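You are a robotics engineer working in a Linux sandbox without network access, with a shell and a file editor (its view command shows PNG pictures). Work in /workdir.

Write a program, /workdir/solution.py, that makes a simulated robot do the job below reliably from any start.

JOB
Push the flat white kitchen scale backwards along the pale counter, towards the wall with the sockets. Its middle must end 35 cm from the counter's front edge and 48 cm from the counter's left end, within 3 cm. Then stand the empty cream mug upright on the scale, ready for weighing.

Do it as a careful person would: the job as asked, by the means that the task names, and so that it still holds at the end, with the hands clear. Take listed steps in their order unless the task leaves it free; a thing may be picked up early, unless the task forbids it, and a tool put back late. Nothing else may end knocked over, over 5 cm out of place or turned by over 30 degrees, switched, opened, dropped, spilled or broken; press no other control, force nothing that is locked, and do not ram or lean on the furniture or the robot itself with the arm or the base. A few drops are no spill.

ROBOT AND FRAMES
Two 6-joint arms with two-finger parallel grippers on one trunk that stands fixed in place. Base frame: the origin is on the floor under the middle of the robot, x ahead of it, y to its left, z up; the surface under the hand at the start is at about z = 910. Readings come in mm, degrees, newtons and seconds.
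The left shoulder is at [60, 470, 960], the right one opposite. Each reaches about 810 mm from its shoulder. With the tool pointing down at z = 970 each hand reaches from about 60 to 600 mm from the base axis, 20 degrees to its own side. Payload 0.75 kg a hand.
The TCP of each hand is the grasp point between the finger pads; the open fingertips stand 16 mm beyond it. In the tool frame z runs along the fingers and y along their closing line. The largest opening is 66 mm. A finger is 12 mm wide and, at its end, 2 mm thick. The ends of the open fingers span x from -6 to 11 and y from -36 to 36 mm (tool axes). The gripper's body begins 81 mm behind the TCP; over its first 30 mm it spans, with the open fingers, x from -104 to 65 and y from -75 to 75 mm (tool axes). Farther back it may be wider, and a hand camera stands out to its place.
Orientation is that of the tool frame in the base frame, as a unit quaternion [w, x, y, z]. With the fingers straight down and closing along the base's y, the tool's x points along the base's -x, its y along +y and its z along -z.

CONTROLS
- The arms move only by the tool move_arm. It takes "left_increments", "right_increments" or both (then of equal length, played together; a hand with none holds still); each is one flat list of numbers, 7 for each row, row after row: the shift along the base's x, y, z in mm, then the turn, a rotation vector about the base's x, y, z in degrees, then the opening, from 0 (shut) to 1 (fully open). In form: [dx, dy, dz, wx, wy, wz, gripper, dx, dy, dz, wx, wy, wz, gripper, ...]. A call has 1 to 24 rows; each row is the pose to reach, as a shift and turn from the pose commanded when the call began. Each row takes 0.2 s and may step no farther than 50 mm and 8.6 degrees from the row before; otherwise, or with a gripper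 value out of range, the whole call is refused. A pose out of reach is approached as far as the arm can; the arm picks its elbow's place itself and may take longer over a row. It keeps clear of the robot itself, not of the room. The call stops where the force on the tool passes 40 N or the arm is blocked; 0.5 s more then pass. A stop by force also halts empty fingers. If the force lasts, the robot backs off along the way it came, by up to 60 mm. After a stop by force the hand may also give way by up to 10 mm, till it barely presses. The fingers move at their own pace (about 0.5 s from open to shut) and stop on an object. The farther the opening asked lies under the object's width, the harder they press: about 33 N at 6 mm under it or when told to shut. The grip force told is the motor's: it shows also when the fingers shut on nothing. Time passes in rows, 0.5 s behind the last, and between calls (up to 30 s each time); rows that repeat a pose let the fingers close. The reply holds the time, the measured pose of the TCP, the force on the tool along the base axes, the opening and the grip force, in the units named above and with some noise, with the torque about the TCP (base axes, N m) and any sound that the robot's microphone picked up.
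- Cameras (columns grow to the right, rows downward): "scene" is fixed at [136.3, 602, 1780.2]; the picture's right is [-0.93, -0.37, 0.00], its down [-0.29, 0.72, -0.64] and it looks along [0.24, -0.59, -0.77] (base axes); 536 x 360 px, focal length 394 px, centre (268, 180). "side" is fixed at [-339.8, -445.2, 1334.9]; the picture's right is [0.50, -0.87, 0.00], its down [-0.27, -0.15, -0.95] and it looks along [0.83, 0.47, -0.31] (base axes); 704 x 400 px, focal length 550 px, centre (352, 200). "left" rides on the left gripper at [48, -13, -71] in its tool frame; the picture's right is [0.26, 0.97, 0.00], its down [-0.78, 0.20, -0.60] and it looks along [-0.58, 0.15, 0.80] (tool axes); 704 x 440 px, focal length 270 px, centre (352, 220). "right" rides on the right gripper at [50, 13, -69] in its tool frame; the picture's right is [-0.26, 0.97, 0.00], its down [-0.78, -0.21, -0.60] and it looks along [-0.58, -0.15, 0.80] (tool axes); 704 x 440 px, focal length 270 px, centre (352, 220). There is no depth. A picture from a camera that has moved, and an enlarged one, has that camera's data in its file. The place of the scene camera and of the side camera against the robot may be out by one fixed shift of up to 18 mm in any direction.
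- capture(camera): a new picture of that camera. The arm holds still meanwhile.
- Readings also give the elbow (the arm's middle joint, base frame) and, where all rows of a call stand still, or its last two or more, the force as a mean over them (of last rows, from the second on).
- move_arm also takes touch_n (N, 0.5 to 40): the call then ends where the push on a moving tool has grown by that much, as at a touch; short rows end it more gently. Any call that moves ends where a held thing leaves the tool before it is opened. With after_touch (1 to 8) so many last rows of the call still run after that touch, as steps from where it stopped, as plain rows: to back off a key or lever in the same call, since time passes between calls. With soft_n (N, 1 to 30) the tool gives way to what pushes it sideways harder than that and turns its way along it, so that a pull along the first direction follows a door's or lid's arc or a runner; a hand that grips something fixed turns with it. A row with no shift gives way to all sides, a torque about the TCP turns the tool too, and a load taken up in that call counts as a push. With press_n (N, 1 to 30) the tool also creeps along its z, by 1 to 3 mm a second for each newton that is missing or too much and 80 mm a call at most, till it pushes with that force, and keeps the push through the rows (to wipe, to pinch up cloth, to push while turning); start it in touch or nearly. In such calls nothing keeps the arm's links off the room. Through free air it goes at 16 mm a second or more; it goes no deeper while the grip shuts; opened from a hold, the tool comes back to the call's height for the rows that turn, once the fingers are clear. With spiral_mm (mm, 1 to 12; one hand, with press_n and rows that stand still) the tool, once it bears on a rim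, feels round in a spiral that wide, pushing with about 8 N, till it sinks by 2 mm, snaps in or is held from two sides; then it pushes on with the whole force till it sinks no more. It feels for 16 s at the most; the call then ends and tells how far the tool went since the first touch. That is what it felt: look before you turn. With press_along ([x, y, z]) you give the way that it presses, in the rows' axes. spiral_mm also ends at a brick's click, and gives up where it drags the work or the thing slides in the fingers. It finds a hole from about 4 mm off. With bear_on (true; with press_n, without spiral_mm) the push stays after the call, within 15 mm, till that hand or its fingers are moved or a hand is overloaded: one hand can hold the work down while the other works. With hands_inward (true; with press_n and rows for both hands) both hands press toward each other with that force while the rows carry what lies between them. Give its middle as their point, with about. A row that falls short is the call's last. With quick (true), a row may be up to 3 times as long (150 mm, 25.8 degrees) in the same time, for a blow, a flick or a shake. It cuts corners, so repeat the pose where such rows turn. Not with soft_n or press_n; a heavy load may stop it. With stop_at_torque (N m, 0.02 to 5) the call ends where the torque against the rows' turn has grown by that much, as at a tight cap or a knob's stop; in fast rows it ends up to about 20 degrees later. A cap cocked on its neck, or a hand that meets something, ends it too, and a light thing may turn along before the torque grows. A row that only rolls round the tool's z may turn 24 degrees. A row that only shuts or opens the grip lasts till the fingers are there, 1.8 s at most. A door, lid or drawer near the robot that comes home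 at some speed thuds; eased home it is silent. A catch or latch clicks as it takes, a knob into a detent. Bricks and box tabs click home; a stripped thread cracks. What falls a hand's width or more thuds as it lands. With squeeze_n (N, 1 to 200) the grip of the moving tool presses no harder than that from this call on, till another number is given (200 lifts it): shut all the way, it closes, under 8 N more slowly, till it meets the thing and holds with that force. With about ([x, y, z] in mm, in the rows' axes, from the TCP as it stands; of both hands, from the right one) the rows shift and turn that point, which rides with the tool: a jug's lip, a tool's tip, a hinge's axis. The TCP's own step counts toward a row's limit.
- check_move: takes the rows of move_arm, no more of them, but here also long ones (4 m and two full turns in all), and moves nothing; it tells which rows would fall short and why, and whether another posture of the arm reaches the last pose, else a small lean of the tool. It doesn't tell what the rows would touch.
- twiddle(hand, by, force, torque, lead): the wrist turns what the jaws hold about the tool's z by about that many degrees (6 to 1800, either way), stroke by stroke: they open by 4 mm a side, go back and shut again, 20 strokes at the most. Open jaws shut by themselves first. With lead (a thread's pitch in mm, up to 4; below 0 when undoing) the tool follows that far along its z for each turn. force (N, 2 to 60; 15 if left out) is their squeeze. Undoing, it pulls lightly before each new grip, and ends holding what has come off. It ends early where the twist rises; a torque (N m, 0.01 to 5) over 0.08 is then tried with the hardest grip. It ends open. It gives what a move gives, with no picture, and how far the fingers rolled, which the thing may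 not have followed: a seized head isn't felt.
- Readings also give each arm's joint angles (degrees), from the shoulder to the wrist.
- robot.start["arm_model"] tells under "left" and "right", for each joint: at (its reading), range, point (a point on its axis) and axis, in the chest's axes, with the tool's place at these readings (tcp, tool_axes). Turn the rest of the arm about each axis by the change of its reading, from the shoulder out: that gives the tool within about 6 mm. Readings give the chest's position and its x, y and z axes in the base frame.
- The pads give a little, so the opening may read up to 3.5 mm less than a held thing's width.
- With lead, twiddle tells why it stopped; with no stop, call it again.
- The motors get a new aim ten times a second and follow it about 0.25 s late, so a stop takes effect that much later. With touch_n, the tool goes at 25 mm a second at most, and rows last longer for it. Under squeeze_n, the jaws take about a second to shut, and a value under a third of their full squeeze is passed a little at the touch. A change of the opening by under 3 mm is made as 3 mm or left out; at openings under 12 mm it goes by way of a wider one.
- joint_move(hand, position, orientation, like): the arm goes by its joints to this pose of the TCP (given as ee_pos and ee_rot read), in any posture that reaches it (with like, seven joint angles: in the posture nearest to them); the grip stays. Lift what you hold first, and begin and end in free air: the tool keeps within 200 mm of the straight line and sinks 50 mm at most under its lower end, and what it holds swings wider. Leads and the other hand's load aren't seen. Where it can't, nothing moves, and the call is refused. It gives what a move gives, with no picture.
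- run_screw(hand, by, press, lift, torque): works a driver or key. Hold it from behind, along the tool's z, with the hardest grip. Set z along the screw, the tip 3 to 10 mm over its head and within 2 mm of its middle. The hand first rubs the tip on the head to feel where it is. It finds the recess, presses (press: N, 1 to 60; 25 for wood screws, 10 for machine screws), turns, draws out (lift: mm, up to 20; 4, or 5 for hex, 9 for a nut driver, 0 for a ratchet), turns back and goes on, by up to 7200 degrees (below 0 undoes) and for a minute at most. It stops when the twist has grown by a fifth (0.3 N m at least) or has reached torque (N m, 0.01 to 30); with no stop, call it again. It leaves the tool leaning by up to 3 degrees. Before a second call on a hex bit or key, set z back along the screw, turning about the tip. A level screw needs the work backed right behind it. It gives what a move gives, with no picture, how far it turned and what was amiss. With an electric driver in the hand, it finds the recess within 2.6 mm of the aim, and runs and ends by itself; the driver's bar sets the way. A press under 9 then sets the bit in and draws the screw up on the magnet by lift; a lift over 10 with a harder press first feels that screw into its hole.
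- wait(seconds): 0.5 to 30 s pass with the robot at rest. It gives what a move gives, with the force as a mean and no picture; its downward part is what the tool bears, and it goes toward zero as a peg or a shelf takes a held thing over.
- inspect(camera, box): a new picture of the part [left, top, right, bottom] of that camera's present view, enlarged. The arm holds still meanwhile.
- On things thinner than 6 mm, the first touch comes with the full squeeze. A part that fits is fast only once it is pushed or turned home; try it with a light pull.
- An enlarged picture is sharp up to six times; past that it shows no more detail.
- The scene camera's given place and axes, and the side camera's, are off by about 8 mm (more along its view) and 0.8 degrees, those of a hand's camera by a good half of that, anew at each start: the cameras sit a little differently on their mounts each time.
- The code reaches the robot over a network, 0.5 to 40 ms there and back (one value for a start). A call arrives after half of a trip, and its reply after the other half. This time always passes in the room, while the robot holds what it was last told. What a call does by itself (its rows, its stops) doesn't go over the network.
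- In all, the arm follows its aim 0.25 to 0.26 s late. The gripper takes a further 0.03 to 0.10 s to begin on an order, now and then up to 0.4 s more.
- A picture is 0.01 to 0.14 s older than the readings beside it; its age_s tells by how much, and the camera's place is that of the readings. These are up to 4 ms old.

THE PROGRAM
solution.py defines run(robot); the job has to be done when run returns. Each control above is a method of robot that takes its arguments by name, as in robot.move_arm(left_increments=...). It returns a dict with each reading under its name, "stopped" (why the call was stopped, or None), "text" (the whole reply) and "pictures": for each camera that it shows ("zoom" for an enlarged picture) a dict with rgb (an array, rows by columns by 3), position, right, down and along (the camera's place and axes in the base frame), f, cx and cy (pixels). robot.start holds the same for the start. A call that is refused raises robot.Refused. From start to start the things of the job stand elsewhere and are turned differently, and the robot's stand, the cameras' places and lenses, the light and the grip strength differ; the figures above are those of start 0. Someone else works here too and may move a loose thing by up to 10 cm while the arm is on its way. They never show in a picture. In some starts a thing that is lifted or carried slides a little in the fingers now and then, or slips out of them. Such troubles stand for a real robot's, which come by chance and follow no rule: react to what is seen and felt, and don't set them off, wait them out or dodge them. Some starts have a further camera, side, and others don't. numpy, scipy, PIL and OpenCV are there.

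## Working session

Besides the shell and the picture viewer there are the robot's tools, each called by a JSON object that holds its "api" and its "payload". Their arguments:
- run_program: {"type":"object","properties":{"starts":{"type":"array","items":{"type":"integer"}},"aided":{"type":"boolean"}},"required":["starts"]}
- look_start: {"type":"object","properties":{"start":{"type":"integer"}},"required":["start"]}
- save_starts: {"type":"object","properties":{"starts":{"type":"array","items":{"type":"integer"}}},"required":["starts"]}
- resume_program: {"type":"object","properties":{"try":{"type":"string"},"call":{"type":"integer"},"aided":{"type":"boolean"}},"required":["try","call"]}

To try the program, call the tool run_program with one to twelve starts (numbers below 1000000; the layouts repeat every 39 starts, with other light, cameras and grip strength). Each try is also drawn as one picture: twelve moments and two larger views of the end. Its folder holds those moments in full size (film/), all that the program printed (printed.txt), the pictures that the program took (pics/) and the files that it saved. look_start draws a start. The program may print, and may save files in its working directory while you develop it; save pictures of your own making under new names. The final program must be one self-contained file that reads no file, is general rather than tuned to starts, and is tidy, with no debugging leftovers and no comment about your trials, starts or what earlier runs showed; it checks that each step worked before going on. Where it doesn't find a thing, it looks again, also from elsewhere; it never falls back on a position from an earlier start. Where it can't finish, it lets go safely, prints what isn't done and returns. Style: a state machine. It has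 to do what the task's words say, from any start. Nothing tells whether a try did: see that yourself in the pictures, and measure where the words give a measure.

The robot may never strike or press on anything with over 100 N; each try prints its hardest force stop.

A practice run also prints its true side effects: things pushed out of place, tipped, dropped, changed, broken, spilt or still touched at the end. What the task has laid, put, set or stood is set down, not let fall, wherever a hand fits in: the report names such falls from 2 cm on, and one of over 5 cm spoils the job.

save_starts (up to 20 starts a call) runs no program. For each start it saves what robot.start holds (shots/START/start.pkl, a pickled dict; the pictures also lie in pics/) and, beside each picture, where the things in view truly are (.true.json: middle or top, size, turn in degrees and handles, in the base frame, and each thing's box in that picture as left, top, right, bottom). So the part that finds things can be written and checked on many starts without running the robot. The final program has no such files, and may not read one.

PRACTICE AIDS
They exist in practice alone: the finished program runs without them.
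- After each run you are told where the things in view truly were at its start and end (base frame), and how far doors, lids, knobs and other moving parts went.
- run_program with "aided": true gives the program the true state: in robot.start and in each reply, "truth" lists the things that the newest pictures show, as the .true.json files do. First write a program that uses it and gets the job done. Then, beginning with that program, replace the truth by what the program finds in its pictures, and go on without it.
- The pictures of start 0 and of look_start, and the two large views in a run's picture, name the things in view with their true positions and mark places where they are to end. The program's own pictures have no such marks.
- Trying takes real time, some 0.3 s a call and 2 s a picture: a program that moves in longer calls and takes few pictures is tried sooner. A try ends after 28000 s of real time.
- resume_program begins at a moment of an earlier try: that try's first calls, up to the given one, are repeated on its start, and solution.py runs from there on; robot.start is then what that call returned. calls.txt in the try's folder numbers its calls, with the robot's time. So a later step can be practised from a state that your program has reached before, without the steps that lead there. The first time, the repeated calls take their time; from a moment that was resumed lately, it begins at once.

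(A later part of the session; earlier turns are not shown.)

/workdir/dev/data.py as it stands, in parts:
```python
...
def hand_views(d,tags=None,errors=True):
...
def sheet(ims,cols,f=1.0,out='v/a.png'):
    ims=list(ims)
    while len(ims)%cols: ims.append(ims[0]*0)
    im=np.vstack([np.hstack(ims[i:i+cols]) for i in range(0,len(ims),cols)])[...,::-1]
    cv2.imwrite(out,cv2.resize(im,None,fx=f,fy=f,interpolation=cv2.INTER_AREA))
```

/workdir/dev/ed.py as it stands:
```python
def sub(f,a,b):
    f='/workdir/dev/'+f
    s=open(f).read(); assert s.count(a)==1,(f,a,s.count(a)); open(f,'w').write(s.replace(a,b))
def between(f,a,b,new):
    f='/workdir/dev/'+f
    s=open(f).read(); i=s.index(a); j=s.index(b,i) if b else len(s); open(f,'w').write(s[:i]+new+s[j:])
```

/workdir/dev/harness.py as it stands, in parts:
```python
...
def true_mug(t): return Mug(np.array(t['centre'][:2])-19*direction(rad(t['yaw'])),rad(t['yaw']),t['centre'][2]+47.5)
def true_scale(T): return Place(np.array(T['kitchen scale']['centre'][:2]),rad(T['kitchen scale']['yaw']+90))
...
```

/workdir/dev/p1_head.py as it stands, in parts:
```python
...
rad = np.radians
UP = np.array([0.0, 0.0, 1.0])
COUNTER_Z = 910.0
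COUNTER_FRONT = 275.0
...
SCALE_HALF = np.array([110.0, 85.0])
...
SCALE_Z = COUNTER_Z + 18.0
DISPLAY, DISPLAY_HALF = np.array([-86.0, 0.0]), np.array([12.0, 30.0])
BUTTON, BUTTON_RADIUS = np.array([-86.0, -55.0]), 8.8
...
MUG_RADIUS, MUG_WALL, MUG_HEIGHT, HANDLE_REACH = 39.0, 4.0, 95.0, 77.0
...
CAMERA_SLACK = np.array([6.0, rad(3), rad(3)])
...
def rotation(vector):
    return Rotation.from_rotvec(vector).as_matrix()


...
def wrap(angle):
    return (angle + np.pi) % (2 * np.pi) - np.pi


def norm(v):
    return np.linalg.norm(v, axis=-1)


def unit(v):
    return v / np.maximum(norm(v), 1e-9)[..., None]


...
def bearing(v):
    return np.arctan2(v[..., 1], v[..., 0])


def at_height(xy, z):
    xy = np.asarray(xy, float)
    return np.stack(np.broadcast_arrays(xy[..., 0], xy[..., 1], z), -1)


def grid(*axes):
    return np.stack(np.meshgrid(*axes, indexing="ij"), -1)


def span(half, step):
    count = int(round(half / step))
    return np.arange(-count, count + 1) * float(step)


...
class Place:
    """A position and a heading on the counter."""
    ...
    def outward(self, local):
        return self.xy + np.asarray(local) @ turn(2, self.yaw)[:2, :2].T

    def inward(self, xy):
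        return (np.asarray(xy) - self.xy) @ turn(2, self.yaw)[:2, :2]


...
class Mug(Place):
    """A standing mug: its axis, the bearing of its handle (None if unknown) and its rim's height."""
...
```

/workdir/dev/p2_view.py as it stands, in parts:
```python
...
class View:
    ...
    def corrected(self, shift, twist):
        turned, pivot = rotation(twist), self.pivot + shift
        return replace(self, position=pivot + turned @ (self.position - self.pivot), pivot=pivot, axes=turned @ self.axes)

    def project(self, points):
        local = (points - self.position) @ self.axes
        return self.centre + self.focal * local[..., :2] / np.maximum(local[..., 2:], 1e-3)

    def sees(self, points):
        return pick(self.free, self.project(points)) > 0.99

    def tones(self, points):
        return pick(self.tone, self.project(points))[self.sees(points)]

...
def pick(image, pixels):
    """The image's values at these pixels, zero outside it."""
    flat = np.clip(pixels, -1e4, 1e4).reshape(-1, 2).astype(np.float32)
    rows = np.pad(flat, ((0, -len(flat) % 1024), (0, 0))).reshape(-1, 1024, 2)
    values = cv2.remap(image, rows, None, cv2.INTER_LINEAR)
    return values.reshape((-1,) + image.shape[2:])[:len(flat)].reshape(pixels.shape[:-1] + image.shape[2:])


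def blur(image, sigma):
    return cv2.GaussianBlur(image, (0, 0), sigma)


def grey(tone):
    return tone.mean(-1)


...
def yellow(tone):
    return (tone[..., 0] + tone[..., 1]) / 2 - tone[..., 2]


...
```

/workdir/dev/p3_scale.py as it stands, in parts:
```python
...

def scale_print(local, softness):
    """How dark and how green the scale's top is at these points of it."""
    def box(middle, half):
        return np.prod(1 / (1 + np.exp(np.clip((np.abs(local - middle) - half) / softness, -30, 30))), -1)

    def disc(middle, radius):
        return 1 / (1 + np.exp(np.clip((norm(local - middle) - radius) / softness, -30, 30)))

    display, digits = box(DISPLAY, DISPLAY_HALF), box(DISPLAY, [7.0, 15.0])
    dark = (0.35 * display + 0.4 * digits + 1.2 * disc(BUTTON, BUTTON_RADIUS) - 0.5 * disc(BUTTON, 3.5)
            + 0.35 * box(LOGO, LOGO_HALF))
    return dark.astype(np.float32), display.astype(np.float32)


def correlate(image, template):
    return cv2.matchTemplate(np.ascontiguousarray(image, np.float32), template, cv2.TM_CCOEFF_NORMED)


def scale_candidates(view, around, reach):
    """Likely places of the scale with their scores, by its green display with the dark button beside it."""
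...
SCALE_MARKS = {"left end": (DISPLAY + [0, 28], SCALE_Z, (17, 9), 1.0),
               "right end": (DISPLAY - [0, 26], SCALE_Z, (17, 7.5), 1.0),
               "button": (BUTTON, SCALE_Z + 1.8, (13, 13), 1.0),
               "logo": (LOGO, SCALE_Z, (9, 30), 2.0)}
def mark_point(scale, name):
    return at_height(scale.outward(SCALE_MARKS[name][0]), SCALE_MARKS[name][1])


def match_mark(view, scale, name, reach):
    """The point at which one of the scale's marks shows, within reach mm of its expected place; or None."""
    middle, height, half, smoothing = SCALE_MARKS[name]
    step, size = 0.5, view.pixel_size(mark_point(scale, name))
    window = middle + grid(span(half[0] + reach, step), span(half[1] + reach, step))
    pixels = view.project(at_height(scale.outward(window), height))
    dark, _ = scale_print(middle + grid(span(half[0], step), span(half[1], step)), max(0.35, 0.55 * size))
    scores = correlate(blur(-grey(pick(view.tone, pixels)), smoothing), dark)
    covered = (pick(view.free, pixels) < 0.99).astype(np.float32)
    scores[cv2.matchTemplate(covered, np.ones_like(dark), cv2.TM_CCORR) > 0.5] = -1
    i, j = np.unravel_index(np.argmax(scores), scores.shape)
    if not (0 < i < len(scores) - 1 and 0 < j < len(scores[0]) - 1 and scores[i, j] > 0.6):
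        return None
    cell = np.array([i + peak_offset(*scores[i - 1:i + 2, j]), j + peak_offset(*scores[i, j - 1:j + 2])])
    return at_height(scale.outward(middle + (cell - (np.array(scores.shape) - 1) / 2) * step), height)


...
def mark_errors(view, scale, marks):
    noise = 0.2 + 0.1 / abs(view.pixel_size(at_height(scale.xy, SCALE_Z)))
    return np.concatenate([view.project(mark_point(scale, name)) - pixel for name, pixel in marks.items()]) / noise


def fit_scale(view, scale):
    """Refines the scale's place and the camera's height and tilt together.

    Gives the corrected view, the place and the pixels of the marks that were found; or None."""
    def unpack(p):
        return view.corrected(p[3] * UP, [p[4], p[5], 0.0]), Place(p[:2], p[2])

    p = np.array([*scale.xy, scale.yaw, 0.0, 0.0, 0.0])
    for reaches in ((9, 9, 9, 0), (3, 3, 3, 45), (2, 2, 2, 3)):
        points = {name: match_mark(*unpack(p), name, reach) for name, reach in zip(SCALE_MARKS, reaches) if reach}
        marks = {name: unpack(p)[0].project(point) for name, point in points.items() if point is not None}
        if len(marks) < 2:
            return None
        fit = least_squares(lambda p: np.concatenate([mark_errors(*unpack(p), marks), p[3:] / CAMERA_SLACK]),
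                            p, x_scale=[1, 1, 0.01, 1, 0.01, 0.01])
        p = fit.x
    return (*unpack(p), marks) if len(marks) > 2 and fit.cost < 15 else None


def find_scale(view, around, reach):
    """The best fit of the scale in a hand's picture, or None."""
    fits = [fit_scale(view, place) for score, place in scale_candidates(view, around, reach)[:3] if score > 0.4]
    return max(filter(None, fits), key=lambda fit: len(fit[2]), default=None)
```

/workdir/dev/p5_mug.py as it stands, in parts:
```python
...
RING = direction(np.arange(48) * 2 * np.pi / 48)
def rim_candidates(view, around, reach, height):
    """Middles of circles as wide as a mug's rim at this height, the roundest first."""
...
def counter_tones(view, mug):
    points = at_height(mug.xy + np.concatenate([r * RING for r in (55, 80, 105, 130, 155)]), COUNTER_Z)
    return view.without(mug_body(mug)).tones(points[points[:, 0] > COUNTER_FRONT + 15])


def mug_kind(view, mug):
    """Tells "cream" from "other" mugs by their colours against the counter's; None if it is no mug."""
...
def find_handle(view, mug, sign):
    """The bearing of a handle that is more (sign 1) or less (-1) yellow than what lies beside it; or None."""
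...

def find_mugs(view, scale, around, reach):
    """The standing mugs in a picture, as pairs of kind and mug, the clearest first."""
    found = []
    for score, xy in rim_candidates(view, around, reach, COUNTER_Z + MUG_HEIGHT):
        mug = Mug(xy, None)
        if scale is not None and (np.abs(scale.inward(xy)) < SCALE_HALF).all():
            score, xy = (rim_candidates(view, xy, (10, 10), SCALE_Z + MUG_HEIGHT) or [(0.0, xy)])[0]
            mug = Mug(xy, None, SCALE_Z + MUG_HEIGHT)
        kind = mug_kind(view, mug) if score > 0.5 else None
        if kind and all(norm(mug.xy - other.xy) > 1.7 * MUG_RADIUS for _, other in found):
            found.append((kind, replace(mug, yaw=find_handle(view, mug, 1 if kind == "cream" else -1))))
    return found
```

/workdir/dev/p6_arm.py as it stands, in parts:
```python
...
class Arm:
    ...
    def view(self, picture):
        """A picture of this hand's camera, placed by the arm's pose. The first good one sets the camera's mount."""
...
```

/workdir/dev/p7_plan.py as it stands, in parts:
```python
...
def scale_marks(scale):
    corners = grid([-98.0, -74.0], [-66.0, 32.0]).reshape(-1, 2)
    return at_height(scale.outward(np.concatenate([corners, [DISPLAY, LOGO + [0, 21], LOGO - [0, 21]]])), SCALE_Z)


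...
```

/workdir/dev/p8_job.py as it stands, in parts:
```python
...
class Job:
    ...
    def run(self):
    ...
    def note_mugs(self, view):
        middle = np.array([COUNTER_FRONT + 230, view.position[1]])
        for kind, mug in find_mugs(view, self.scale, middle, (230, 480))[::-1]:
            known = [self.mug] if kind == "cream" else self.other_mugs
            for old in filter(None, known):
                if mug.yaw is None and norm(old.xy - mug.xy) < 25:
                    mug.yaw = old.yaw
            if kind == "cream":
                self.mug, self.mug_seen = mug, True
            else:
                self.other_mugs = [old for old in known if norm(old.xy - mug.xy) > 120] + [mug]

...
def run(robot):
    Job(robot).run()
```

View /workdir/v/a.png

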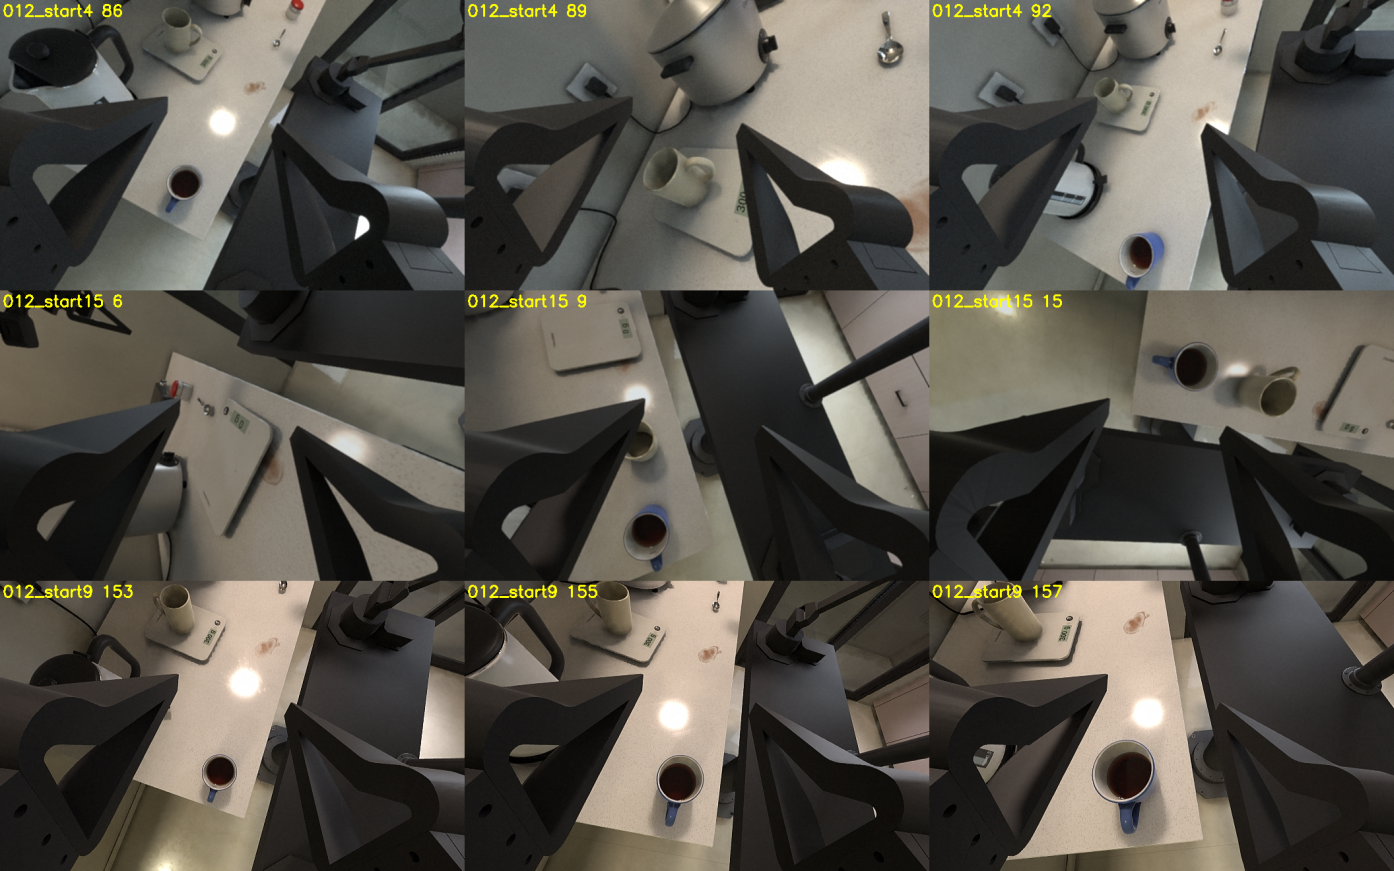

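```bash
cd /workdir; cat > dev/t27.py <<'E'
import sys; sys.path.insert(0,'dev')
from data import *
from multiprocessing import Pool
def job(run):
  out=[]
  for tag,a,v,im,T in hand_views(run,['search','survey'],True):
    if 'kitchen scale' not in T: continue
    S=true_scale(T); M=true_mug(T['cream']) if 'cream' in T else None
    vis=v.sees(scale_marks(S)).mean()
    f=find_scale(v,S.xy,(260,280))
    out.append((run[5:],a.n,vis,M is not None and M.rim>1015,f and len(f[2]),f and 'logo' in f[2],f and f[1].xy-S.xy,f and np.degrees(wrap(f[1].yaw-S.yaw)),norm(v.position-at_height(S.xy,SCALE_Z))))
  return out
if __name__=='__main__':
  R=sum(Pool(8).map(job,sorted(sum([glob.glob(f'runs/{r}_*') for r in sys.argv[1:]],[]))),[])
  for loaded in (False,True):
    r=[x for x in R if x[3]==loaded]; print('loaded',loaded,len(r),'4:',sum(x[4]==4 for x in r),'3+logo',sum(x[4]==3 and x[5] for x in r),'3',sum(x[4]==3 and not x[5] for x in r),'none',sum(not x[4] for x in r))
  for x in R:
    if x[4]!=4 or norm(x[6])>30: print(x[0],x[1],f'vis{x[2]:.1f} L{x[3]:d}',x[4],x[5],x[6],x[7] and round(x[7]),f'd{x[8]:.0f}')
E
nproc; time python3 dev/t27.py 011 012
```

```text
2
loaded False 121 4: 107 3+logo 4 3 1 none 9
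loaded True 43 4: 18 3+logo 10 3 5 none 10
011_start11 11 vis1.0 L0 4 True [34.7 -3.1] 2 d670
011_start11 114 vis1.0 L1 4 True [-53.2 -25. ] 1 d652
011_start11 116 vis1.0 L1 3 True [-4.1 -2. ] -4 d615
011_start3 5 vis1.0 L0 None None None None d405
011_start3 9 vis1.0 L0 3 True [ 3.1 -9.8] 0 d544
012_start10 5 vis1.0 L0 None None None None d409
012_start13 5 vis1.0 L0 None None None None d402
012_start13 11 vis1.0 L0 None None None None d516
012_start15 6 vis1.0 L0 4 True [30.5 12.7] 6 d347
012_start15 9 vis1.0 L0 4 True [34.3  5.8] 6 d600
012_start15 11 vis1.0 L0 None None None None d781
012_start15 15 vis1.0 L0 3 False [  91.4 -102.3] 4 d713
012_start15 17 vis1.0 L0 None None None None d507
012_start15 19 vis1.0 L0 None None None None d565
012_start15 28 vis1.0 L0 None None None None d689
012_start15 30 vis1.0 L0 4 True [41.7 -6.1] 5 d648
012_start19 118 vis1.0 L1 None None None None d698
012_start19 120 vis1.0 L1 None None None None d570
012_start19 122 vis1.0 L1 None None None None d578
012_start19 126 vis1.0 L1 3 False [  6.  -18.4] -3 d394
012_start19 128 vis1.0 L1 3 False [23.5 -6.9] 1 d611
012_start19 132 vis1.0 L1 None None None None d519
012_start19 134 vis0.7 L1 None None None None d482
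012_start19 136 vis1.0 L1 3 False [ 20.  -10.4] -1 d654
012_start19 138 vis1.0 L1 3 False [ 27.8 -13.1] -1 d569
012_start19 140 vis1.0 L1 3 False [26.1  3.6] 1 d582
012_start2 7 vis1.0 L0 None None None None d548
012_start2 144 vis1.0 L1 3 True [  1.4 -22.4] 1 d654
012_start2 146 vis1.0 L1 3 True [ 10.2 -13.2] 2 d610
012_start2 148 vis1.0 L1 3 True [  1.4 -18.4] 1 d570
012_start2 150 vis1.0 L1 3 True [  9.7 -14.7] 1 d716
012_start4 7 vis1.0 L0 4 True [-29.9  -9.5] -5 d596
012_start5 5 vis1.0 L0 3 True [-4.7 -7. ] 4 d432
012_start5 144 vis1.0 L1 3 True [ -0.6 -21.1] 2 d654
012_start5 146 vis1.0 L1 3 True [  1.6 -12.2] 0 d644
012_start5 148 vis1.0 L1 3 True [  2. -13.] 1 d558
012_start6 6 vis1.0 L0 3 True [-14.3 -14.1] -3 d370
012_start6 85 vis1.0 L1 None None None None d672
012_start9 5 vis1.0 L0 3 True [  8.3 -18.6] -2 d440
012_start9 153 vis1.0 L1 None None None None d663
012_start9 155 vis1.0 L1 None None None None d623
012_start9 157 vis1.0 L1 3 True [ -7.2 -10. ] 0 d608
012_start9 159 vis1.0 L1 None None None None d770
012_start9 163 vis1.0 L1 3 True [  2.4 -23. ] 1 d433
012_start9 167 vis1.0 L1 None None None None d519
real	1m24.349s
user	2m36.350s
sys	0m3.021s
```

```bash
cd /workdir; cat > dev/t25.py <<'E'
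import sys; sys.path.insert(0,'dev')
from data import *
out=[]
for arg in sys.argv[1:]:
  run,ns=arg.split(':')
  for tag,a,v,im,T in hand_views('runs/'+run,None,True):
    if str(a.n) not in ns.split(','): continue
    S=true_scale(T); c=scale_candidates(v,S.xy,(260,280)); sc,p=c[0] if c else (0,S)
    if norm(p.xy-S.xy)>90: p=S; sc=-sc
    px=v.project(at_height(p.outward(grid(span(150,1.0),span(100,1.0))),SCALE_Z))
    w=pick(im.astype(np.float32),px)*(0.6+0.4*pick(v.free,px))[...,None]; w=np.clip(w*1.3,0,255).astype(np.uint8)
    cv2.putText(w,f'{run[9:]}:{a.n} {sc:.2f}',(2,14),0,0.5,(255,0,0),1); out.append(w)
sheet(out,7)
E
python3 dev/t25.py 011_start3:5 012_start10:5 012_start13:5,11 012_start15:6,9,11,15,17,19,28 012_start19:118,120,122,126,132 012_start2:7,144 012_start9:153,155,167
```

```text
(no output)
```

View /workdir/v/a.png

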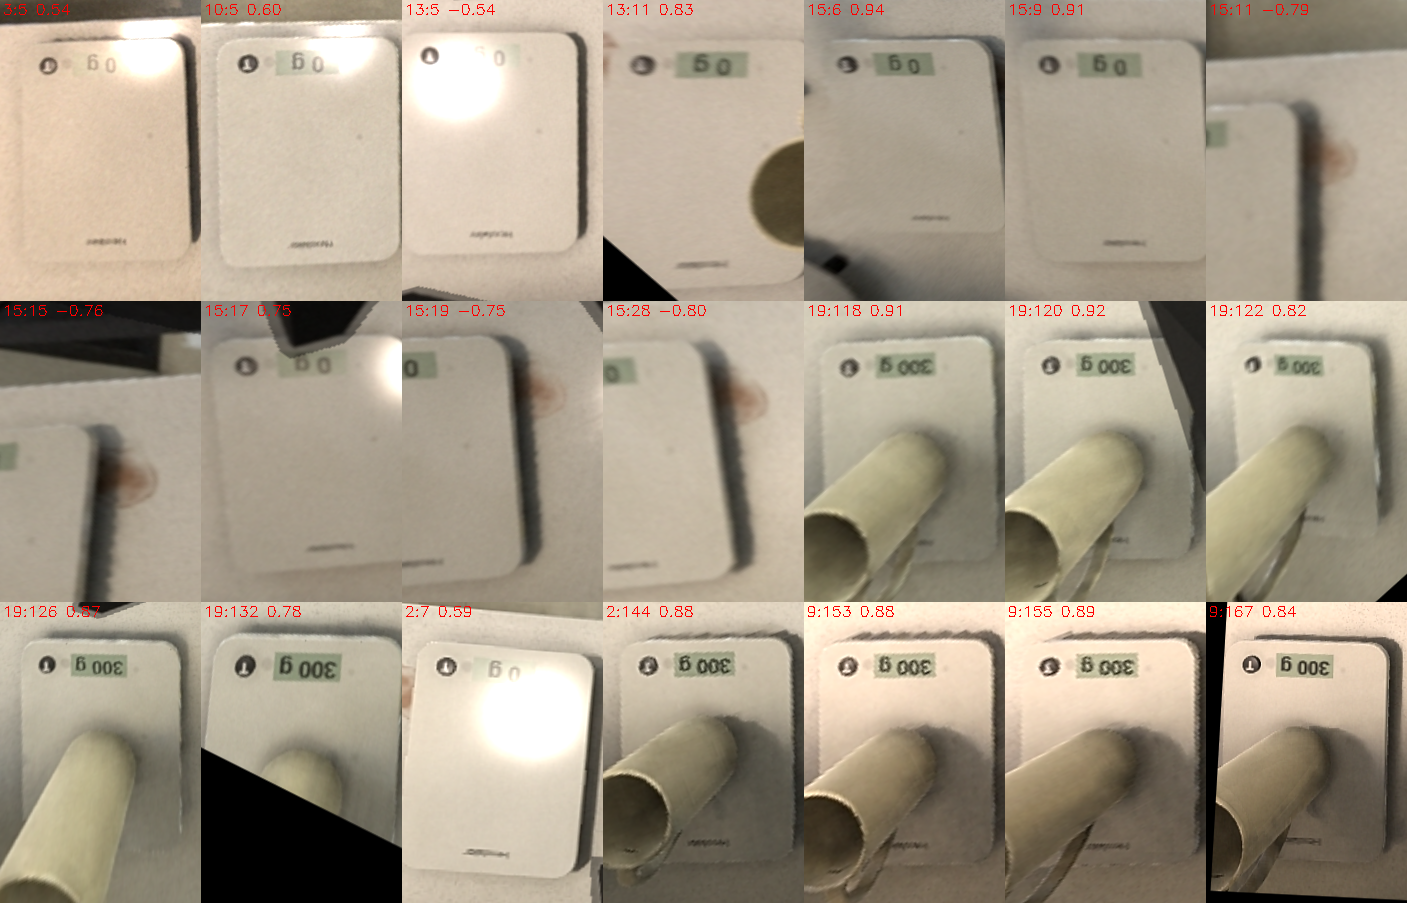

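```bash
cd /workdir; python3 - <<'E'
import sys; sys.path.insert(0,'dev')
from ed import *
sub('p3_scale.py','''def scale_print(local, softness):
    """How dark and how green the scale's top is at these points of it."""''','''def scale_print(local, softness, digits_half=15.0):
    """How dark and how green the scale's top is at these points of it."""''')
sub('p3_scale.py','box(DISPLAY, [7.0, 15.0])','box(DISPLAY, [7.0, digits_half])')
sub('p3_scale.py','''    dark, _ = scale_print(middle + grid(span(half[0], step), span(half[1], step)), max(0.35, 0.55 * size))
    scores = correlate(blur(-grey(pick(view.tone, pixels)), smoothing), dark)
    covered = (pick(view.free, pixels) < 0.99).astype(np.float32)
    scores[cv2.matchTemplate(covered, np.ones_like(dark), cv2.TM_CCORR) > 0.5] = -1
''','''    patch, image = middle + grid(span(half[0], step), span(half[1], step)), blur(-grey(pick(view.tone, pixels)), smoothing)
    scores = max((correlate(image, scale_print(patch, max(0.35, 0.55 * size), digits)[0]) for digits in (15.0, 25.0)), key=np.max)
    covered = (pick(view.free, pixels) < 0.99).astype(np.float32)
    scores[cv2.matchTemplate(covered, np.ones(patch.shape[:2], np.float32), cv2.TM_CCORR) > 0.5] = -1
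''')
between('p3_scale.py','def fit_scale(',None,'''def fit_scale(view, scale, nod):
    """Refines the scale's place and the camera's height and tilt together, from a first guess of how the camera nods.

    Gives the corrected view, the place and the pixels of the marks that were found; or None."""
    def unpack(p):
        return view.corrected(p[3] * UP, [p[4], p[5], 0.0]), Place(p[:2], p[2])

    twist = nod * unit(np.cross(UP, mark_point(scale, "button") - view.position))
    rays = (at_height(scale.outward([DISPLAY, BUTTON]), SCALE_Z) - view.position) @ rotation(twist).T
    eye = view.corrected(0.0, twist).position
    display, button = eye[:2] + rays[:, :2] * (SCALE_Z - eye[2]) / np.minimum(rays[:, 2:], -1.0)
    yaw = bearing(button - display) - bearing(BUTTON - DISPLAY)
    p = np.array([*Place(display, yaw).outward(-DISPLAY), wrap(yaw), 0.0, *twist[:2]])
    for reaches in ((9, 9, 9, 0), (3, 3, 3, 45), (2, 2, 2, 3)):
        points = {name: match_mark(*unpack(p), name, reach) for name, reach in zip(SCALE_MARKS, reaches) if reach}
        marks = {name: unpack(p)[0].project(point) for name, point in points.items() if point is not None}
        if len(marks) < 2:
            return None
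        fit = least_squares(lambda p: np.concatenate([mark_errors(*unpack(p), marks), p[3:] / CAMERA_SLACK]),
                            p, x_scale=[1, 1, 0.01, 1, 0.01, 0.01])
        p = fit.x
    return (*unpack(p), marks) if len(marks) > 2 and fit.cost < 15 else None


def find_scale(view, around, reach):
    """The best fit of the scale in a hand's picture, or None."""
    places = [place for score, place in scale_candidates(view, around, reach)[:3] if score > 0.4]
    fits = []
    for place, nod in product(places, rad([0, 4, -4, 8, -8])):
        fits += filter(None, [fit_scale(view, place, nod)])
        if fits and len(fits[-1][2]) == len(SCALE_MARKS):
            break
    return max(fits, key=lambda fit: len(fit[2]) + 0.5 * ("logo" in fit[2]), default=None)
''')
E
sed -i 's/Pool(8)/Pool(2)/' dev/t27.py; time python3 dev/t27.py 011 012
cat > dev/t28.py <<'E'
import sys; sys.path.insert(0,'dev')
from data import *
from multiprocessing import Pool
def job(run):
  out=[]
  for tag,a,v,im,T in hand_views(run,['search','survey','find_mug'],True):
    if 'kitchen scale' not in T or 'cream' not in T: continue
    S=true_scale(T); M=true_mug(T['cream'])
    if M.rim<1015: continue
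    if tag!='find_mug':
        f=find_scale(v,S.xy,(260,280))
        if not f: continue
        v,S2=f[:2]; M.xy=M.xy+S2.xy-S.xy; S=S2
    vis=v.sees(at_height(M.xy+40*RING,M.rim)).mean()
    m=find_mugs(v,S,np.array([COUNTER_FRONT+230,v.position[1]]),(230,480))
    ok=[k for k,x in m if norm(x.xy-M.xy)<45]
    c=[(s,xy) for s,xy in rim_candidates(v,M.xy,(40,40),M.rim) if norm(xy-M.xy)<45]
    s=''
    if c:
        mug=replace(M,xy=c[0][1]); around=counter_tones(v,mug)
        inside = v.tones(at_height(mug.xy + np.concatenate([r * RING for r in (24, 28, 32)]), mug.rim))
        outside = v.tones(at_height(mug.xy + MUG_RADIUS * RING, [[mug.rim - 4], [mug.rim - 25], [mug.rim - 50]]))
        if min(len(around),len(inside),len(outside))>5: s=f'score{c[0][0]:.2f} d{c[0][1]-M.xy} creamy{np.percentile(yellow(inside),25)-np.median(yellow(around)):.2f} bluish{np.median(yellow(around))-np.percentile(yellow(outside),8):.2f}'
    out.append(f'{run[5:]} {a.n} {tag[:4]} vis{vis:.1f} {ok} {s}')
  return out
if __name__=='__main__':
  for l in sum(Pool(2).map(job,sorted(sum([glob.glob(f'runs/{r}_*') for r in sys.argv[1:]],[]))),[]): print(l)
E
python3 dev/t28.py 011 012
```

```text
loaded False 121 4: 111 3+logo 5 3 1 none 4
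loaded True 43 4: 25 3+logo 0 3 11 none 7
011_start11 11 vis1.0 L0 4 True [34.7 -3.1] 2 d670
011_start11 114 vis1.0 L1 3 False [ 12.  -20.9] -2 d652
011_start17 74 vis1.0 L1 None None None None d630
011_start3 5 vis1.0 L0 None None None None d405
011_start3 9 vis1.0 L0 3 True [ 3.1 -9.8] 0 d544
012_start10 5 vis1.0 L0 3 True [  2.7 -12. ] 1 d409
012_start13 5 vis1.0 L0 None None None None d402
012_start15 6 vis1.0 L0 4 True [30.5 12.7] 6 d347
012_start15 9 vis1.0 L0 4 True [34.3  5.8] 6 d600
012_start15 11 vis1.0 L0 4 True [35.2 -3.2] 4 d781
012_start15 15 vis1.0 L0 3 False [ 90.3 -85.2] 3 d713
012_start15 17 vis1.0 L0 None None None None d507
012_start15 28 vis1.0 L0 4 True [35.8 -5.5] 5 d689
012_start15 30 vis1.0 L0 4 True [41.7 -6.1] 5 d648
012_start19 118 vis1.0 L1 None None None None d698
012_start19 120 vis1.0 L1 None None None None d570
012_start19 122 vis1.0 L1 3 False [  1.6 -10.2] -2 d578
012_start19 126 vis1.0 L1 3 False [ -7.8 -19.1] -2 d394
012_start19 128 vis1.0 L1 3 False [20.4 -9.2] 0 d611
012_start19 132 vis1.0 L1 3 False [26.3  2.7] -2 d519
012_start19 134 vis0.7 L1 3 False [31.9 -5.3] -1 d482
012_start19 136 vis1.0 L1 3 False [ 19.3 -12.5] -1 d654
012_start19 138 vis1.0 L1 3 False [ 19.8 -11.2] -2 d569
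012_start19 140 vis1.0 L1 3 False [20.4  2.1] 0 d582
012_start2 7 vis1.0 L0 None None None None d548
012_start4 7 vis1.0 L0 4 True [-29.9  -9.5] -5 d596
012_start5 5 vis1.0 L0 3 True [-4.7 -7. ] 4 d432
012_start5 144 vis1.0 L1 None None None None d654
012_start6 6 vis1.0 L0 3 True [-14.3 -14.1] -3 d370
012_start6 85 vis1.0 L1 None None None None d672
012_start9 5 vis1.0 L0 3 True [  8.3 -18.6] -2 d440
012_start9 153 vis1.0 L1 None None None None d663
012_start9 155 vis1.0 L1 3 False [  9.8 -19.8] -2 d623
012_start9 159 vis1.0 L1 3 False [ 21.1 -30.1] -2 d770
012_start9 167 vis1.0 L1 None None None None d519
011_start1 169 surv vis0.6 ['cream'] score0.74 d[-1.5  1.5] creamy0.12 bluish0.00
011_start11 114 surv vis0.8 ['cream'] score0.74 d[0.  1.5] creamy0.14 bluish-0.03
011_start11 116 surv vis1.0 ['cream'] score0.76 d[-3.  0.] creamy0.14 bluish-0.02
011_start11 118 surv vis1.0 ['cream'] score0.66 d[0. 0.] creamy0.15 bluish-0.02
011_start14 117 surv vis1.0 ['cream'] score0.76 d[1.5 0. ] creamy0.07 bluish-0.01
011_start17 76 surv vis1.0 ['cream'] score0.72 d[3.  1.5] creamy0.12 bluish-0.04
011_start3 118 surv vis1.0 ['cream'] score0.75 d[ 1.5 -1.5] creamy0.10 bluish-0.02
012_start10 115 surv vis1.0 ['cream'] score0.72 d[0. 0.] creamy0.16 bluish-0.08
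012_start12 106 surv vis1.0 ['cream'] score0.66 d[1.5 1.5] creamy0.08 bluish0.00
012_start13 197 surv vis0.1 [] 
012_start13 199 find vis1.0 [] score0.60 d[16.5  4.5] creamy0.14 bluish-0.08
012_start15 150 surv vis1.0 ['cream'] score0.72 d[1.5 0. ] creamy0.09 bluish-0.02
012_start19 122 surv vis1.0 [] score0.61 d[ 4.5 -3. ] creamy0.15 bluish-0.02
012_start19 126 sear vis1.0 [] score0.70 d[3.  1.5] creamy0.11 bluish-0.05
012_start19 128 surv vis1.0 ['cream'] score0.64 d[3. 0.] creamy0.14 bluish-0.03
012_start19 132 surv vis0.0 [] 
012_start19 134 surv vis0.0 [] 
012_start19 136 surv vis1.0 [] score0.65 d[ 6. -6.] creamy0.16 bluish-0.03
012_start19 138 surv vis0.7 [] score0.65 d[ 7.5 -6. ] creamy0.18 bluish-0.03
012_start19 140 surv vis1.0 ['cream'] score0.71 d[4.5 0. ] creamy0.13 bluish-0.06
012_start2 144 surv vis1.0 ['cream'] score0.68 d[1.5 1.5] creamy0.14 bluish-0.05
012_start2 146 surv vis1.0 ['cream'] score0.77 d[-1.5  1.5] creamy0.16 bluish-0.03
012_start2 148 surv vis1.0 [] score0.68 d[0. 0.] creamy0.15 bluish-0.05
012_start2 150 surv vis1.0 ['cream'] score0.72 d[1.5 0. ] creamy0.15 bluish-0.05
012_start4 86 surv vis1.0 [] score0.72 d[0. 0.] creamy0.05 bluish0.01
012_start4 89 find vis1.0 [] score0.62 d[-3. 18.] creamy0.06 bluish-0.03
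012_start4 92 find vis1.0 [] score0.66 d[-6. 21.] creamy0.05 bluish-0.00
012_start4 94 find vis0.1 [] score0.33 d[  7.5 -34.5] creamy-0.04 bluish0.06
012_start4 96 find vis0.8 [] score0.66 d[-10.5  19.5] creamy0.05 bluish-0.01
012_start4 98 find vis1.0 [] score0.72 d[-7.5 12. ] creamy0.02 bluish-0.00
012_start4 101 find vis1.0 [] score0.67 d[7.5 6. ] creamy0.05 bluish-0.02
012_start4 104 surv vis1.0 ['cream'] score0.67 d[-4.5 -3. ] creamy0.06 bluish-0.02
012_start5 146 surv vis0.8 ['cream'] score0.72 d[1.5 1.5] creamy0.15 bluish-0.05
012_start5 148 surv vis0.7 ['cream'] score0.75 d[-1.5  3. ] creamy0.16 bluish-0.02
012_start5 150 surv vis1.0 ['cream'] score0.73 d[1.5 1.5] creamy0.15 bluish-0.05
012_start6 87 surv vis1.0 [] score0.65 d[0. 0.] creamy0.16 bluish-0.04
012_start6 90 find vis1.0 ['cream'] score0.68 d[ 0.  -4.5] creamy0.13 bluish-0.01
012_start7 88 surv vis1.0 ['cream'] score0.69 d[1.5 1.5] creamy0.10 bluish0.00
012_start8 139 surv vis0.6 ['cream'] score0.75 d[-1.5  1.5] creamy0.17 bluish-0.04
012_start9 155 surv vis1.0 ['cream'] score0.71 d[ 6.  -4.5] creamy0.18 bluish-0.05
012_start9 157 surv vis1.0 [] score0.66 d[-1.5  0. ] creamy0.13 bluish-0.03
012_start9 159 surv vis1.0 ['cream'] score0.71 d[ 6.  -4.5] creamy0.17 bluish-0.03
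012_start9 163 sear vis1.0 ['cream'] score0.68 d[-3.  6.] creamy0.15 bluish-0.02
012_start9 169 surv vis1.0 ['cream'] score0.70 d[0. 3.] creamy0.14 bluish-0.05
real	1m36.939s
user	2m44.304s
sys	0m2.086s
```

```bash
cd /workdir; python3 - <<'E'
import sys; sys.path.insert(0,'dev')
from ed import *
sub('p3_scale.py','''wrap(yaw), 0.0, *twist[:2]])
''','''wrap(yaw), 0.0, *twist[:2]])
    found = None
''')
sub('p3_scale.py','''        if len(marks) < 2:
            return None
''','''        if len(marks) < 2:
            break
''')
sub('p3_scale.py','''    return (*unpack(p), marks) if len(marks) > 2 and fit.cost < 15 else None
''','''        if len(marks) > 2 and fit.cost < 15:
            found = (*unpack(p), marks)
    return found
''')
between('p5_mug.py','def find_mugs(',None,'''def find_mugs(view, scale, around, reach):
    """The standing mugs in a picture, as pairs of kind and mug: those on the counter, the clearest first, then one on the scale."""
    found = []
    for rim, middle, extent in ((COUNTER_Z + MUG_HEIGHT, around, reach), (SCALE_Z + MUG_HEIGHT, scale.xy, (70, 70))):
        for score, xy in rim_candidates(view, middle, extent, rim):
            mug = Mug(xy, None, rim)
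            stands = (np.abs(scale.inward(xy)) < SCALE_HALF).all() == (rim > COUNTER_Z + MUG_HEIGHT)
            kind = mug_kind(view, mug) if score > 0.5 and stands else None
            if kind and all(norm(mug.xy - other.xy) > 1.7 * MUG_RADIUS for _, other in found):
                found.append((kind, replace(mug, yaw=find_handle(view, mug, 1 if kind == "cream" else -1))))
    return found
''')
E
cat > dev/t29.py <<'E'
import sys; sys.path.insert(0,'dev')
from data import *
from multiprocessing import Pool
def job(run):
  out=[]
  for tag,a,v,im,T in hand_views(run,['search','survey','find_mug'],True):
    if 'kitchen scale' not in T or 'cream' not in T or 'blue' not in T: continue
    S=true_scale(T); M=true_mug(T['cream']); B=true_mug(T['blue'])
    if tag!='find_mug':
        f=find_scale(v,S.xy,(260,280))
        if not f: continue
        v,S=f[:2]
    for rim,middle,extent in ((1005.,np.array([505,v.position[1]]),(230,480)),(1023.,S.xy,(70,70))):
      for sc,xy in rim_candidates(v,middle,extent,rim):
        if sc<0.45 or (np.abs(S.inward(xy)) < SCALE_HALF).all()!=(rim>1010): continue
        mug=Mug(xy,None,rim); around=counter_tones(v,mug)
        inside = v.tones(at_height(mug.xy + np.concatenate([r * RING for r in (24, 28, 32)]), mug.rim))
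        outside = v.tones(at_height(mug.xy + MUG_RADIUS * RING, [[mug.rim - 4], [mug.rim - 25], [mug.rim - 50]]))
        if min(len(around),len(inside),len(outside))<20: continue
        cls='cream' if norm(xy-M.xy)<55 else 'blue' if norm(xy-B.xy)<55 else 'false'
        out.append((run[5:],a.n,cls,rim,sc,np.percentile(yellow(inside),25)-np.median(yellow(around)),np.median(yellow(around))-np.percentile(yellow(outside),8),np.median(grey(inside))-np.median(grey(around)),xy,norm(xy-M.xy)))
  return out
if __name__=='__main__':
  R=sum(Pool(2).map(job,sorted(sum([glob.glob(f'runs/{r}_*') for r in sys.argv[1:]],[]))),[]); pickle.dump(R,open('v/cands.pkl','wb'))
  np.set_printoptions(precision=2)
  for cls in ('cream','blue','false'):
    for rim in (1005,1023):
      A=np.array([r[4:8] for r in R if r[2]==cls and r[3]==rim])
      if len(A): print(cls,rim,len(A)); print(np.percentile(A,[0,3,10,50,90,97,100],axis=0).T)
  for r in R:
    if r[2]=='false' and r[4]>0.5 and r[5]>0.0 and r[6]<0.07 or r[2]=='cream' and r[4]>.5 and(r[5]<0.06 or r[6]>0.07): print(r[0],r[1],r[2],r[3],np.array(r[4:8]),r[8],round(r[9]))
E
python3 dev/t29.py 011 012
```

```text
cream 1005 153
[[ 0.45  0.47  0.51  0.81  0.86  0.88  0.9 ]
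 [-0.2  -0.11 -0.03  0.16  0.21  0.24  0.26]
 [-0.1  -0.08 -0.07 -0.01  0.08  0.11  0.22]
 [-1.42 -1.07 -0.93 -0.82 -0.49 -0.29  0.46]]
cream 1023 47
[[ 0.47  0.61  0.64  0.7   0.76  0.77  0.79]
 [ 0.02  0.05  0.05  0.14  0.16  0.18  0.18]
 [-0.08 -0.07 -0.05 -0.03 -0.    0.01  0.01]
 [-0.99 -0.92 -0.85 -0.65 -0.39 -0.37 -0.32]]
blue 1005 186
[[ 0.45  0.53  0.6   0.79  0.86  0.88  0.9 ]
 [-0.57 -0.47 -0.4   0.02  0.07  0.12  0.15]
 [ 0.01  0.04  0.08  0.28  0.52  0.6   0.87]
 [-2.03 -1.93 -1.77 -1.1  -0.56 -0.48 -0.01]]
false 1005 270
[[ 0.45  0.45  0.46  0.54  0.75  0.81  0.85]
 [-0.78 -0.21 -0.15 -0.06  0.02  0.05  0.28]
 [-0.05 -0.01  0.    0.07  0.16  0.22  0.8 ]
 [-2.21 -1.18 -0.83  0.13  0.43  0.47  0.51]]
false 1023 28
[[ 0.45  0.46  0.46  0.51  0.63  0.66  0.67]
 [-0.11 -0.09 -0.06 -0.01  0.04  0.08  0.11]
 [-0.01 -0.01 -0.    0.04  0.09  0.1   0.11]
 [-1.36 -0.81 -0.5  -0.23  0.24  0.29  0.32]]
011_start1 5 false 1005.0 [0.66 0.03 0.05 0.24] [ 719.5  -277.35] 512
011_start17 5 false 1005.0 [ 0.57  0.02 -0.   -0.48] [779.5  180.95] 481
011_start3 11 false 1005.0 [ 0.56  0.02 -0.    0.41] [428.5 469. ] 455
011_start3 52 false 1005.0 [ 0.56  0.02 -0.    0.41] [391. 460.] 437
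011_start3 85 cream 1005.0 [ 0.53  0.01  0.14 -0.72] [314.5   72.14] 42
011_start7 9 cream 1005.0 [ 0.6  -0.11  0.08 -0.51] [319.   123.36] 46
011_start7 11 false 1005.0 [0.51 0.01 0.03 0.11] [ 760.   -231.66] 530
011_start7 11 cream 1005.0 [ 0.5  -0.02  0.09 -0.85] [335.5  107.34] 29
011_start7 29 cream 1005.0 [ 0.54 -0.    0.11 -0.84] [332.5  106.76] 28
011_start7 47 cream 1005.0 [ 0.58 -0.    0.09 -0.83] [332.5  108.46] 30
011_start7 65 cream 1005.0 [ 0.57  0.06  0.07 -0.85] [335.5   96.08] 18
011_start7 83 cream 1005.0 [ 0.53 -0.03  0.1  -0.8 ] [331.   110.68] 32
011_start7 101 cream 1005.0 [ 0.51 -0.02  0.11 -0.79] [334.   113.91] 35
011_start7 109 cream 1005.0 [ 0.56 -0.2   0.22  0.46] [352.    29.24] 54
011_start7 109 cream 1005.0 [ 0.55 -0.03  0.1  -0.82] [329.5  111.74] 33
011_start7 109 cream 1005.0 [ 0.55  0.05  0.08 -0.91] [331.    96.74] 18
011_start7 109 false 1005.0 [0.52 0.01 0.03 0.09] [ 737.5  -242.26] 519
011_start7 148 false 1005.0 [0.57 0.02 0.03 0.16] [ 745.   -226.16] 515
011_start7 148 cream 1005.0 [ 0.53 -0.03  0.1  -0.85] [331.   115.84] 37
011_start7 178 cream 1005.0 [ 0.56 -0.01  0.11 -0.87] [340.   107.54] 30
011_start7 208 cream 1005.0 [ 0.52 -0.03  0.1  -0.87] [335.5  114.68] 36
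011_start7 218 cream 1005.0 [ 0.66 -0.11  0.06 -0.49] [325.   130.52] 52
011_start7 218 false 1005.0 [ 0.53  0.03 -0.01  0.34] [367.   394.52] 318
011_start7 228 cream 1005.0 [ 0.67 -0.11  0.06 -0.48] [325.   133.47] 55
011_start7 228 false 1005.0 [ 0.56  0.03 -0.01  0.33] [367.   394.47] 318
011_start7 234 cream 1005.0 [ 0.67 -0.11  0.06 -0.48] [326.5 132. ] 53
011_start7 234 false 1005.0 [ 0.55  0.03 -0.01  0.32] [370.  394.5] 318
012_start10 79 false 1005.0 [ 0.53  0.02  0.   -0.15] [ 725.5  -266.78] 502
012_start13 9 false 1005.0 [ 0.56  0.01  0.03 -0.56] [439.   188.04] 95
012_start13 38 false 1005.0 [ 0.55  0.    0.01 -0.38] [407.5  241.18] 71
012_start13 71 false 1005.0 [ 0.53  0.    0.   -0.39] [403.  235.1] 65
012_start13 104 false 1005.0 [ 0.55  0.    0.01 -0.39] [391.   235.04] 68
012_start13 135 false 1005.0 [ 0.52  0.    0.   -0.39] [397.   233.13] 64
012_start13 163 false 1005.0 [0.59 0.03 0.   0.09] [400.   346.21] 336
012_start13 163 false 1005.0 [ 0.58  0.01 -0.   -0.58] [346.    68.71] 55
012_start13 199 false 1023.0 [ 0.51  0.11 -0.   -0.44] [ 577.5 -107. ] 62
012_start15 6 false 1005.0 [ 0.53  0.28  0.07 -0.72] [ 418.   -489.54] 516
012_start15 9 cream 1005.0 [ 0.5  -0.01  0.07 -0.49] [367.    48.03] 24
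012_start15 11 cream 1005.0 [ 0.5   0.03  0.07 -0.51] [385.    63.91] 41
012_start15 15 false 1005.0 [ 0.74  0.19 -0.02 -0.96] [424.    -9.07] 61
012_start15 19 cream 1005.0 [ 0.54 -0.08  0.05 -0.26] [356.5   70.74] 49
012_start15 23 false 1005.0 [ 0.61  0.02  0.06 -0.3 ] [ 647.5  -329.35] 448
012_start15 63 cream 1005.0 [ 0.54  0.    0.07 -0.62] [367.    47.44] 24
012_start15 113 false 1005.0 [ 0.58  0.01  0.02 -0.49] [ 746.5  -284.15] 456
012_start19 6 false 1005.0 [ 0.55  0.02  0.02 -0.2 ] [ 622.   -254.57] 370
012_start19 6 false 1005.0 [ 0.51  0.02 -0.01 -0.26] [ 706.   -283.07] 454
012_start19 53 false 1005.0 [0.55 0.02 0.04 0.23] [367.   336.34] 351
012_start19 132 false 1023.0 [ 0.57  0.04 -0.   -0.49] [ 579.85 -132.84] 79
012_start19 134 false 1023.0 [ 0.62  0.04 -0.   -0.37] [ 606.4  -127.35] 67
012_start19 140 false 1005.0 [ 0.61  0.02  0.01 -0.27] [ 749.5 -292.1] 153
012_start19 140 false 1023.0 [ 0.56  0.02  0.   -0.31] [ 731.44 -271.37] 126
012_start2 11 cream 1005.0 [ 0.65 -0.13  0.13  0.39] [427.   113.57] 28
012_start4 86 cream 1023.0 [ 0.72  0.05 -0.   -0.56] [ 660.93 -134.82] 12
012_start4 89 cream 1023.0 [ 0.62  0.06 -0.02 -0.39] [ 647.5 -109. ] 19
012_start4 92 cream 1023.0 [ 0.66  0.05 -0.   -0.62] [ 644.5 -107.5] 22
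012_start4 92 false 1023.0 [ 0.51  0.03  0.02 -0.3 ] [575.5 -82. ] 89
012_start4 96 cream 1023.0 [ 0.66  0.05 -0.01 -0.58] [ 640. -109.] 22
012_start4 98 cream 1023.0 [ 0.73  0.02  0.01 -0.45] [ 643. -115.] 15
012_start4 101 cream 1023.0 [ 0.67  0.05 -0.02 -0.55] [ 658. -121.] 10
012_start4 101 false 1023.0 [ 0.53  0.03  0.04 -0.15] [589.  -92.5] 72
012_start5 7 false 1005.0 [ 0.53  0.04 -0.04  0.13] [404.5  380.99] 330
012_start6 9 false 1005.0 [0.57 0.05 0.01 0.23] [368.5  348.85] 386
012_start6 9 cream 1005.0 [ 0.53  0.03  0.01 -0.43] [332.5   -2.15] 33
012_start6 52 cream 1005.0 [ 0.54  0.06  0.01 -0.47] [331.    -3.93] 31
012_start7 9 cream 1005.0 [ 0.59 -0.1   0.06 -0.5 ] [319.   122.53] 45
012_start7 11 cream 1005.0 [ 0.53 -0.01  0.09 -0.88] [335.5  106.81] 29
012_start7 54 cream 1005.0 [ 0.65 -0.1   0.06 -0.5 ] [322.   127.19] 49
012_start7 54 false 1005.0 [ 0.51  0.03 -0.02  0.2 ] [374.5  368.69] 293
012_start9 7 cream 1005.0 [ 0.62 -0.04  0.02 -0.49] [395.5   72.04] 46
012_start9 50 cream 1005.0 [ 0.55  0.05  0.02 -0.7 ] [401.5  51.7] 25
012_start9 112 cream 1005.0 [ 0.61  0.04  0.03 -0.78] [400.    52.78] 27
```

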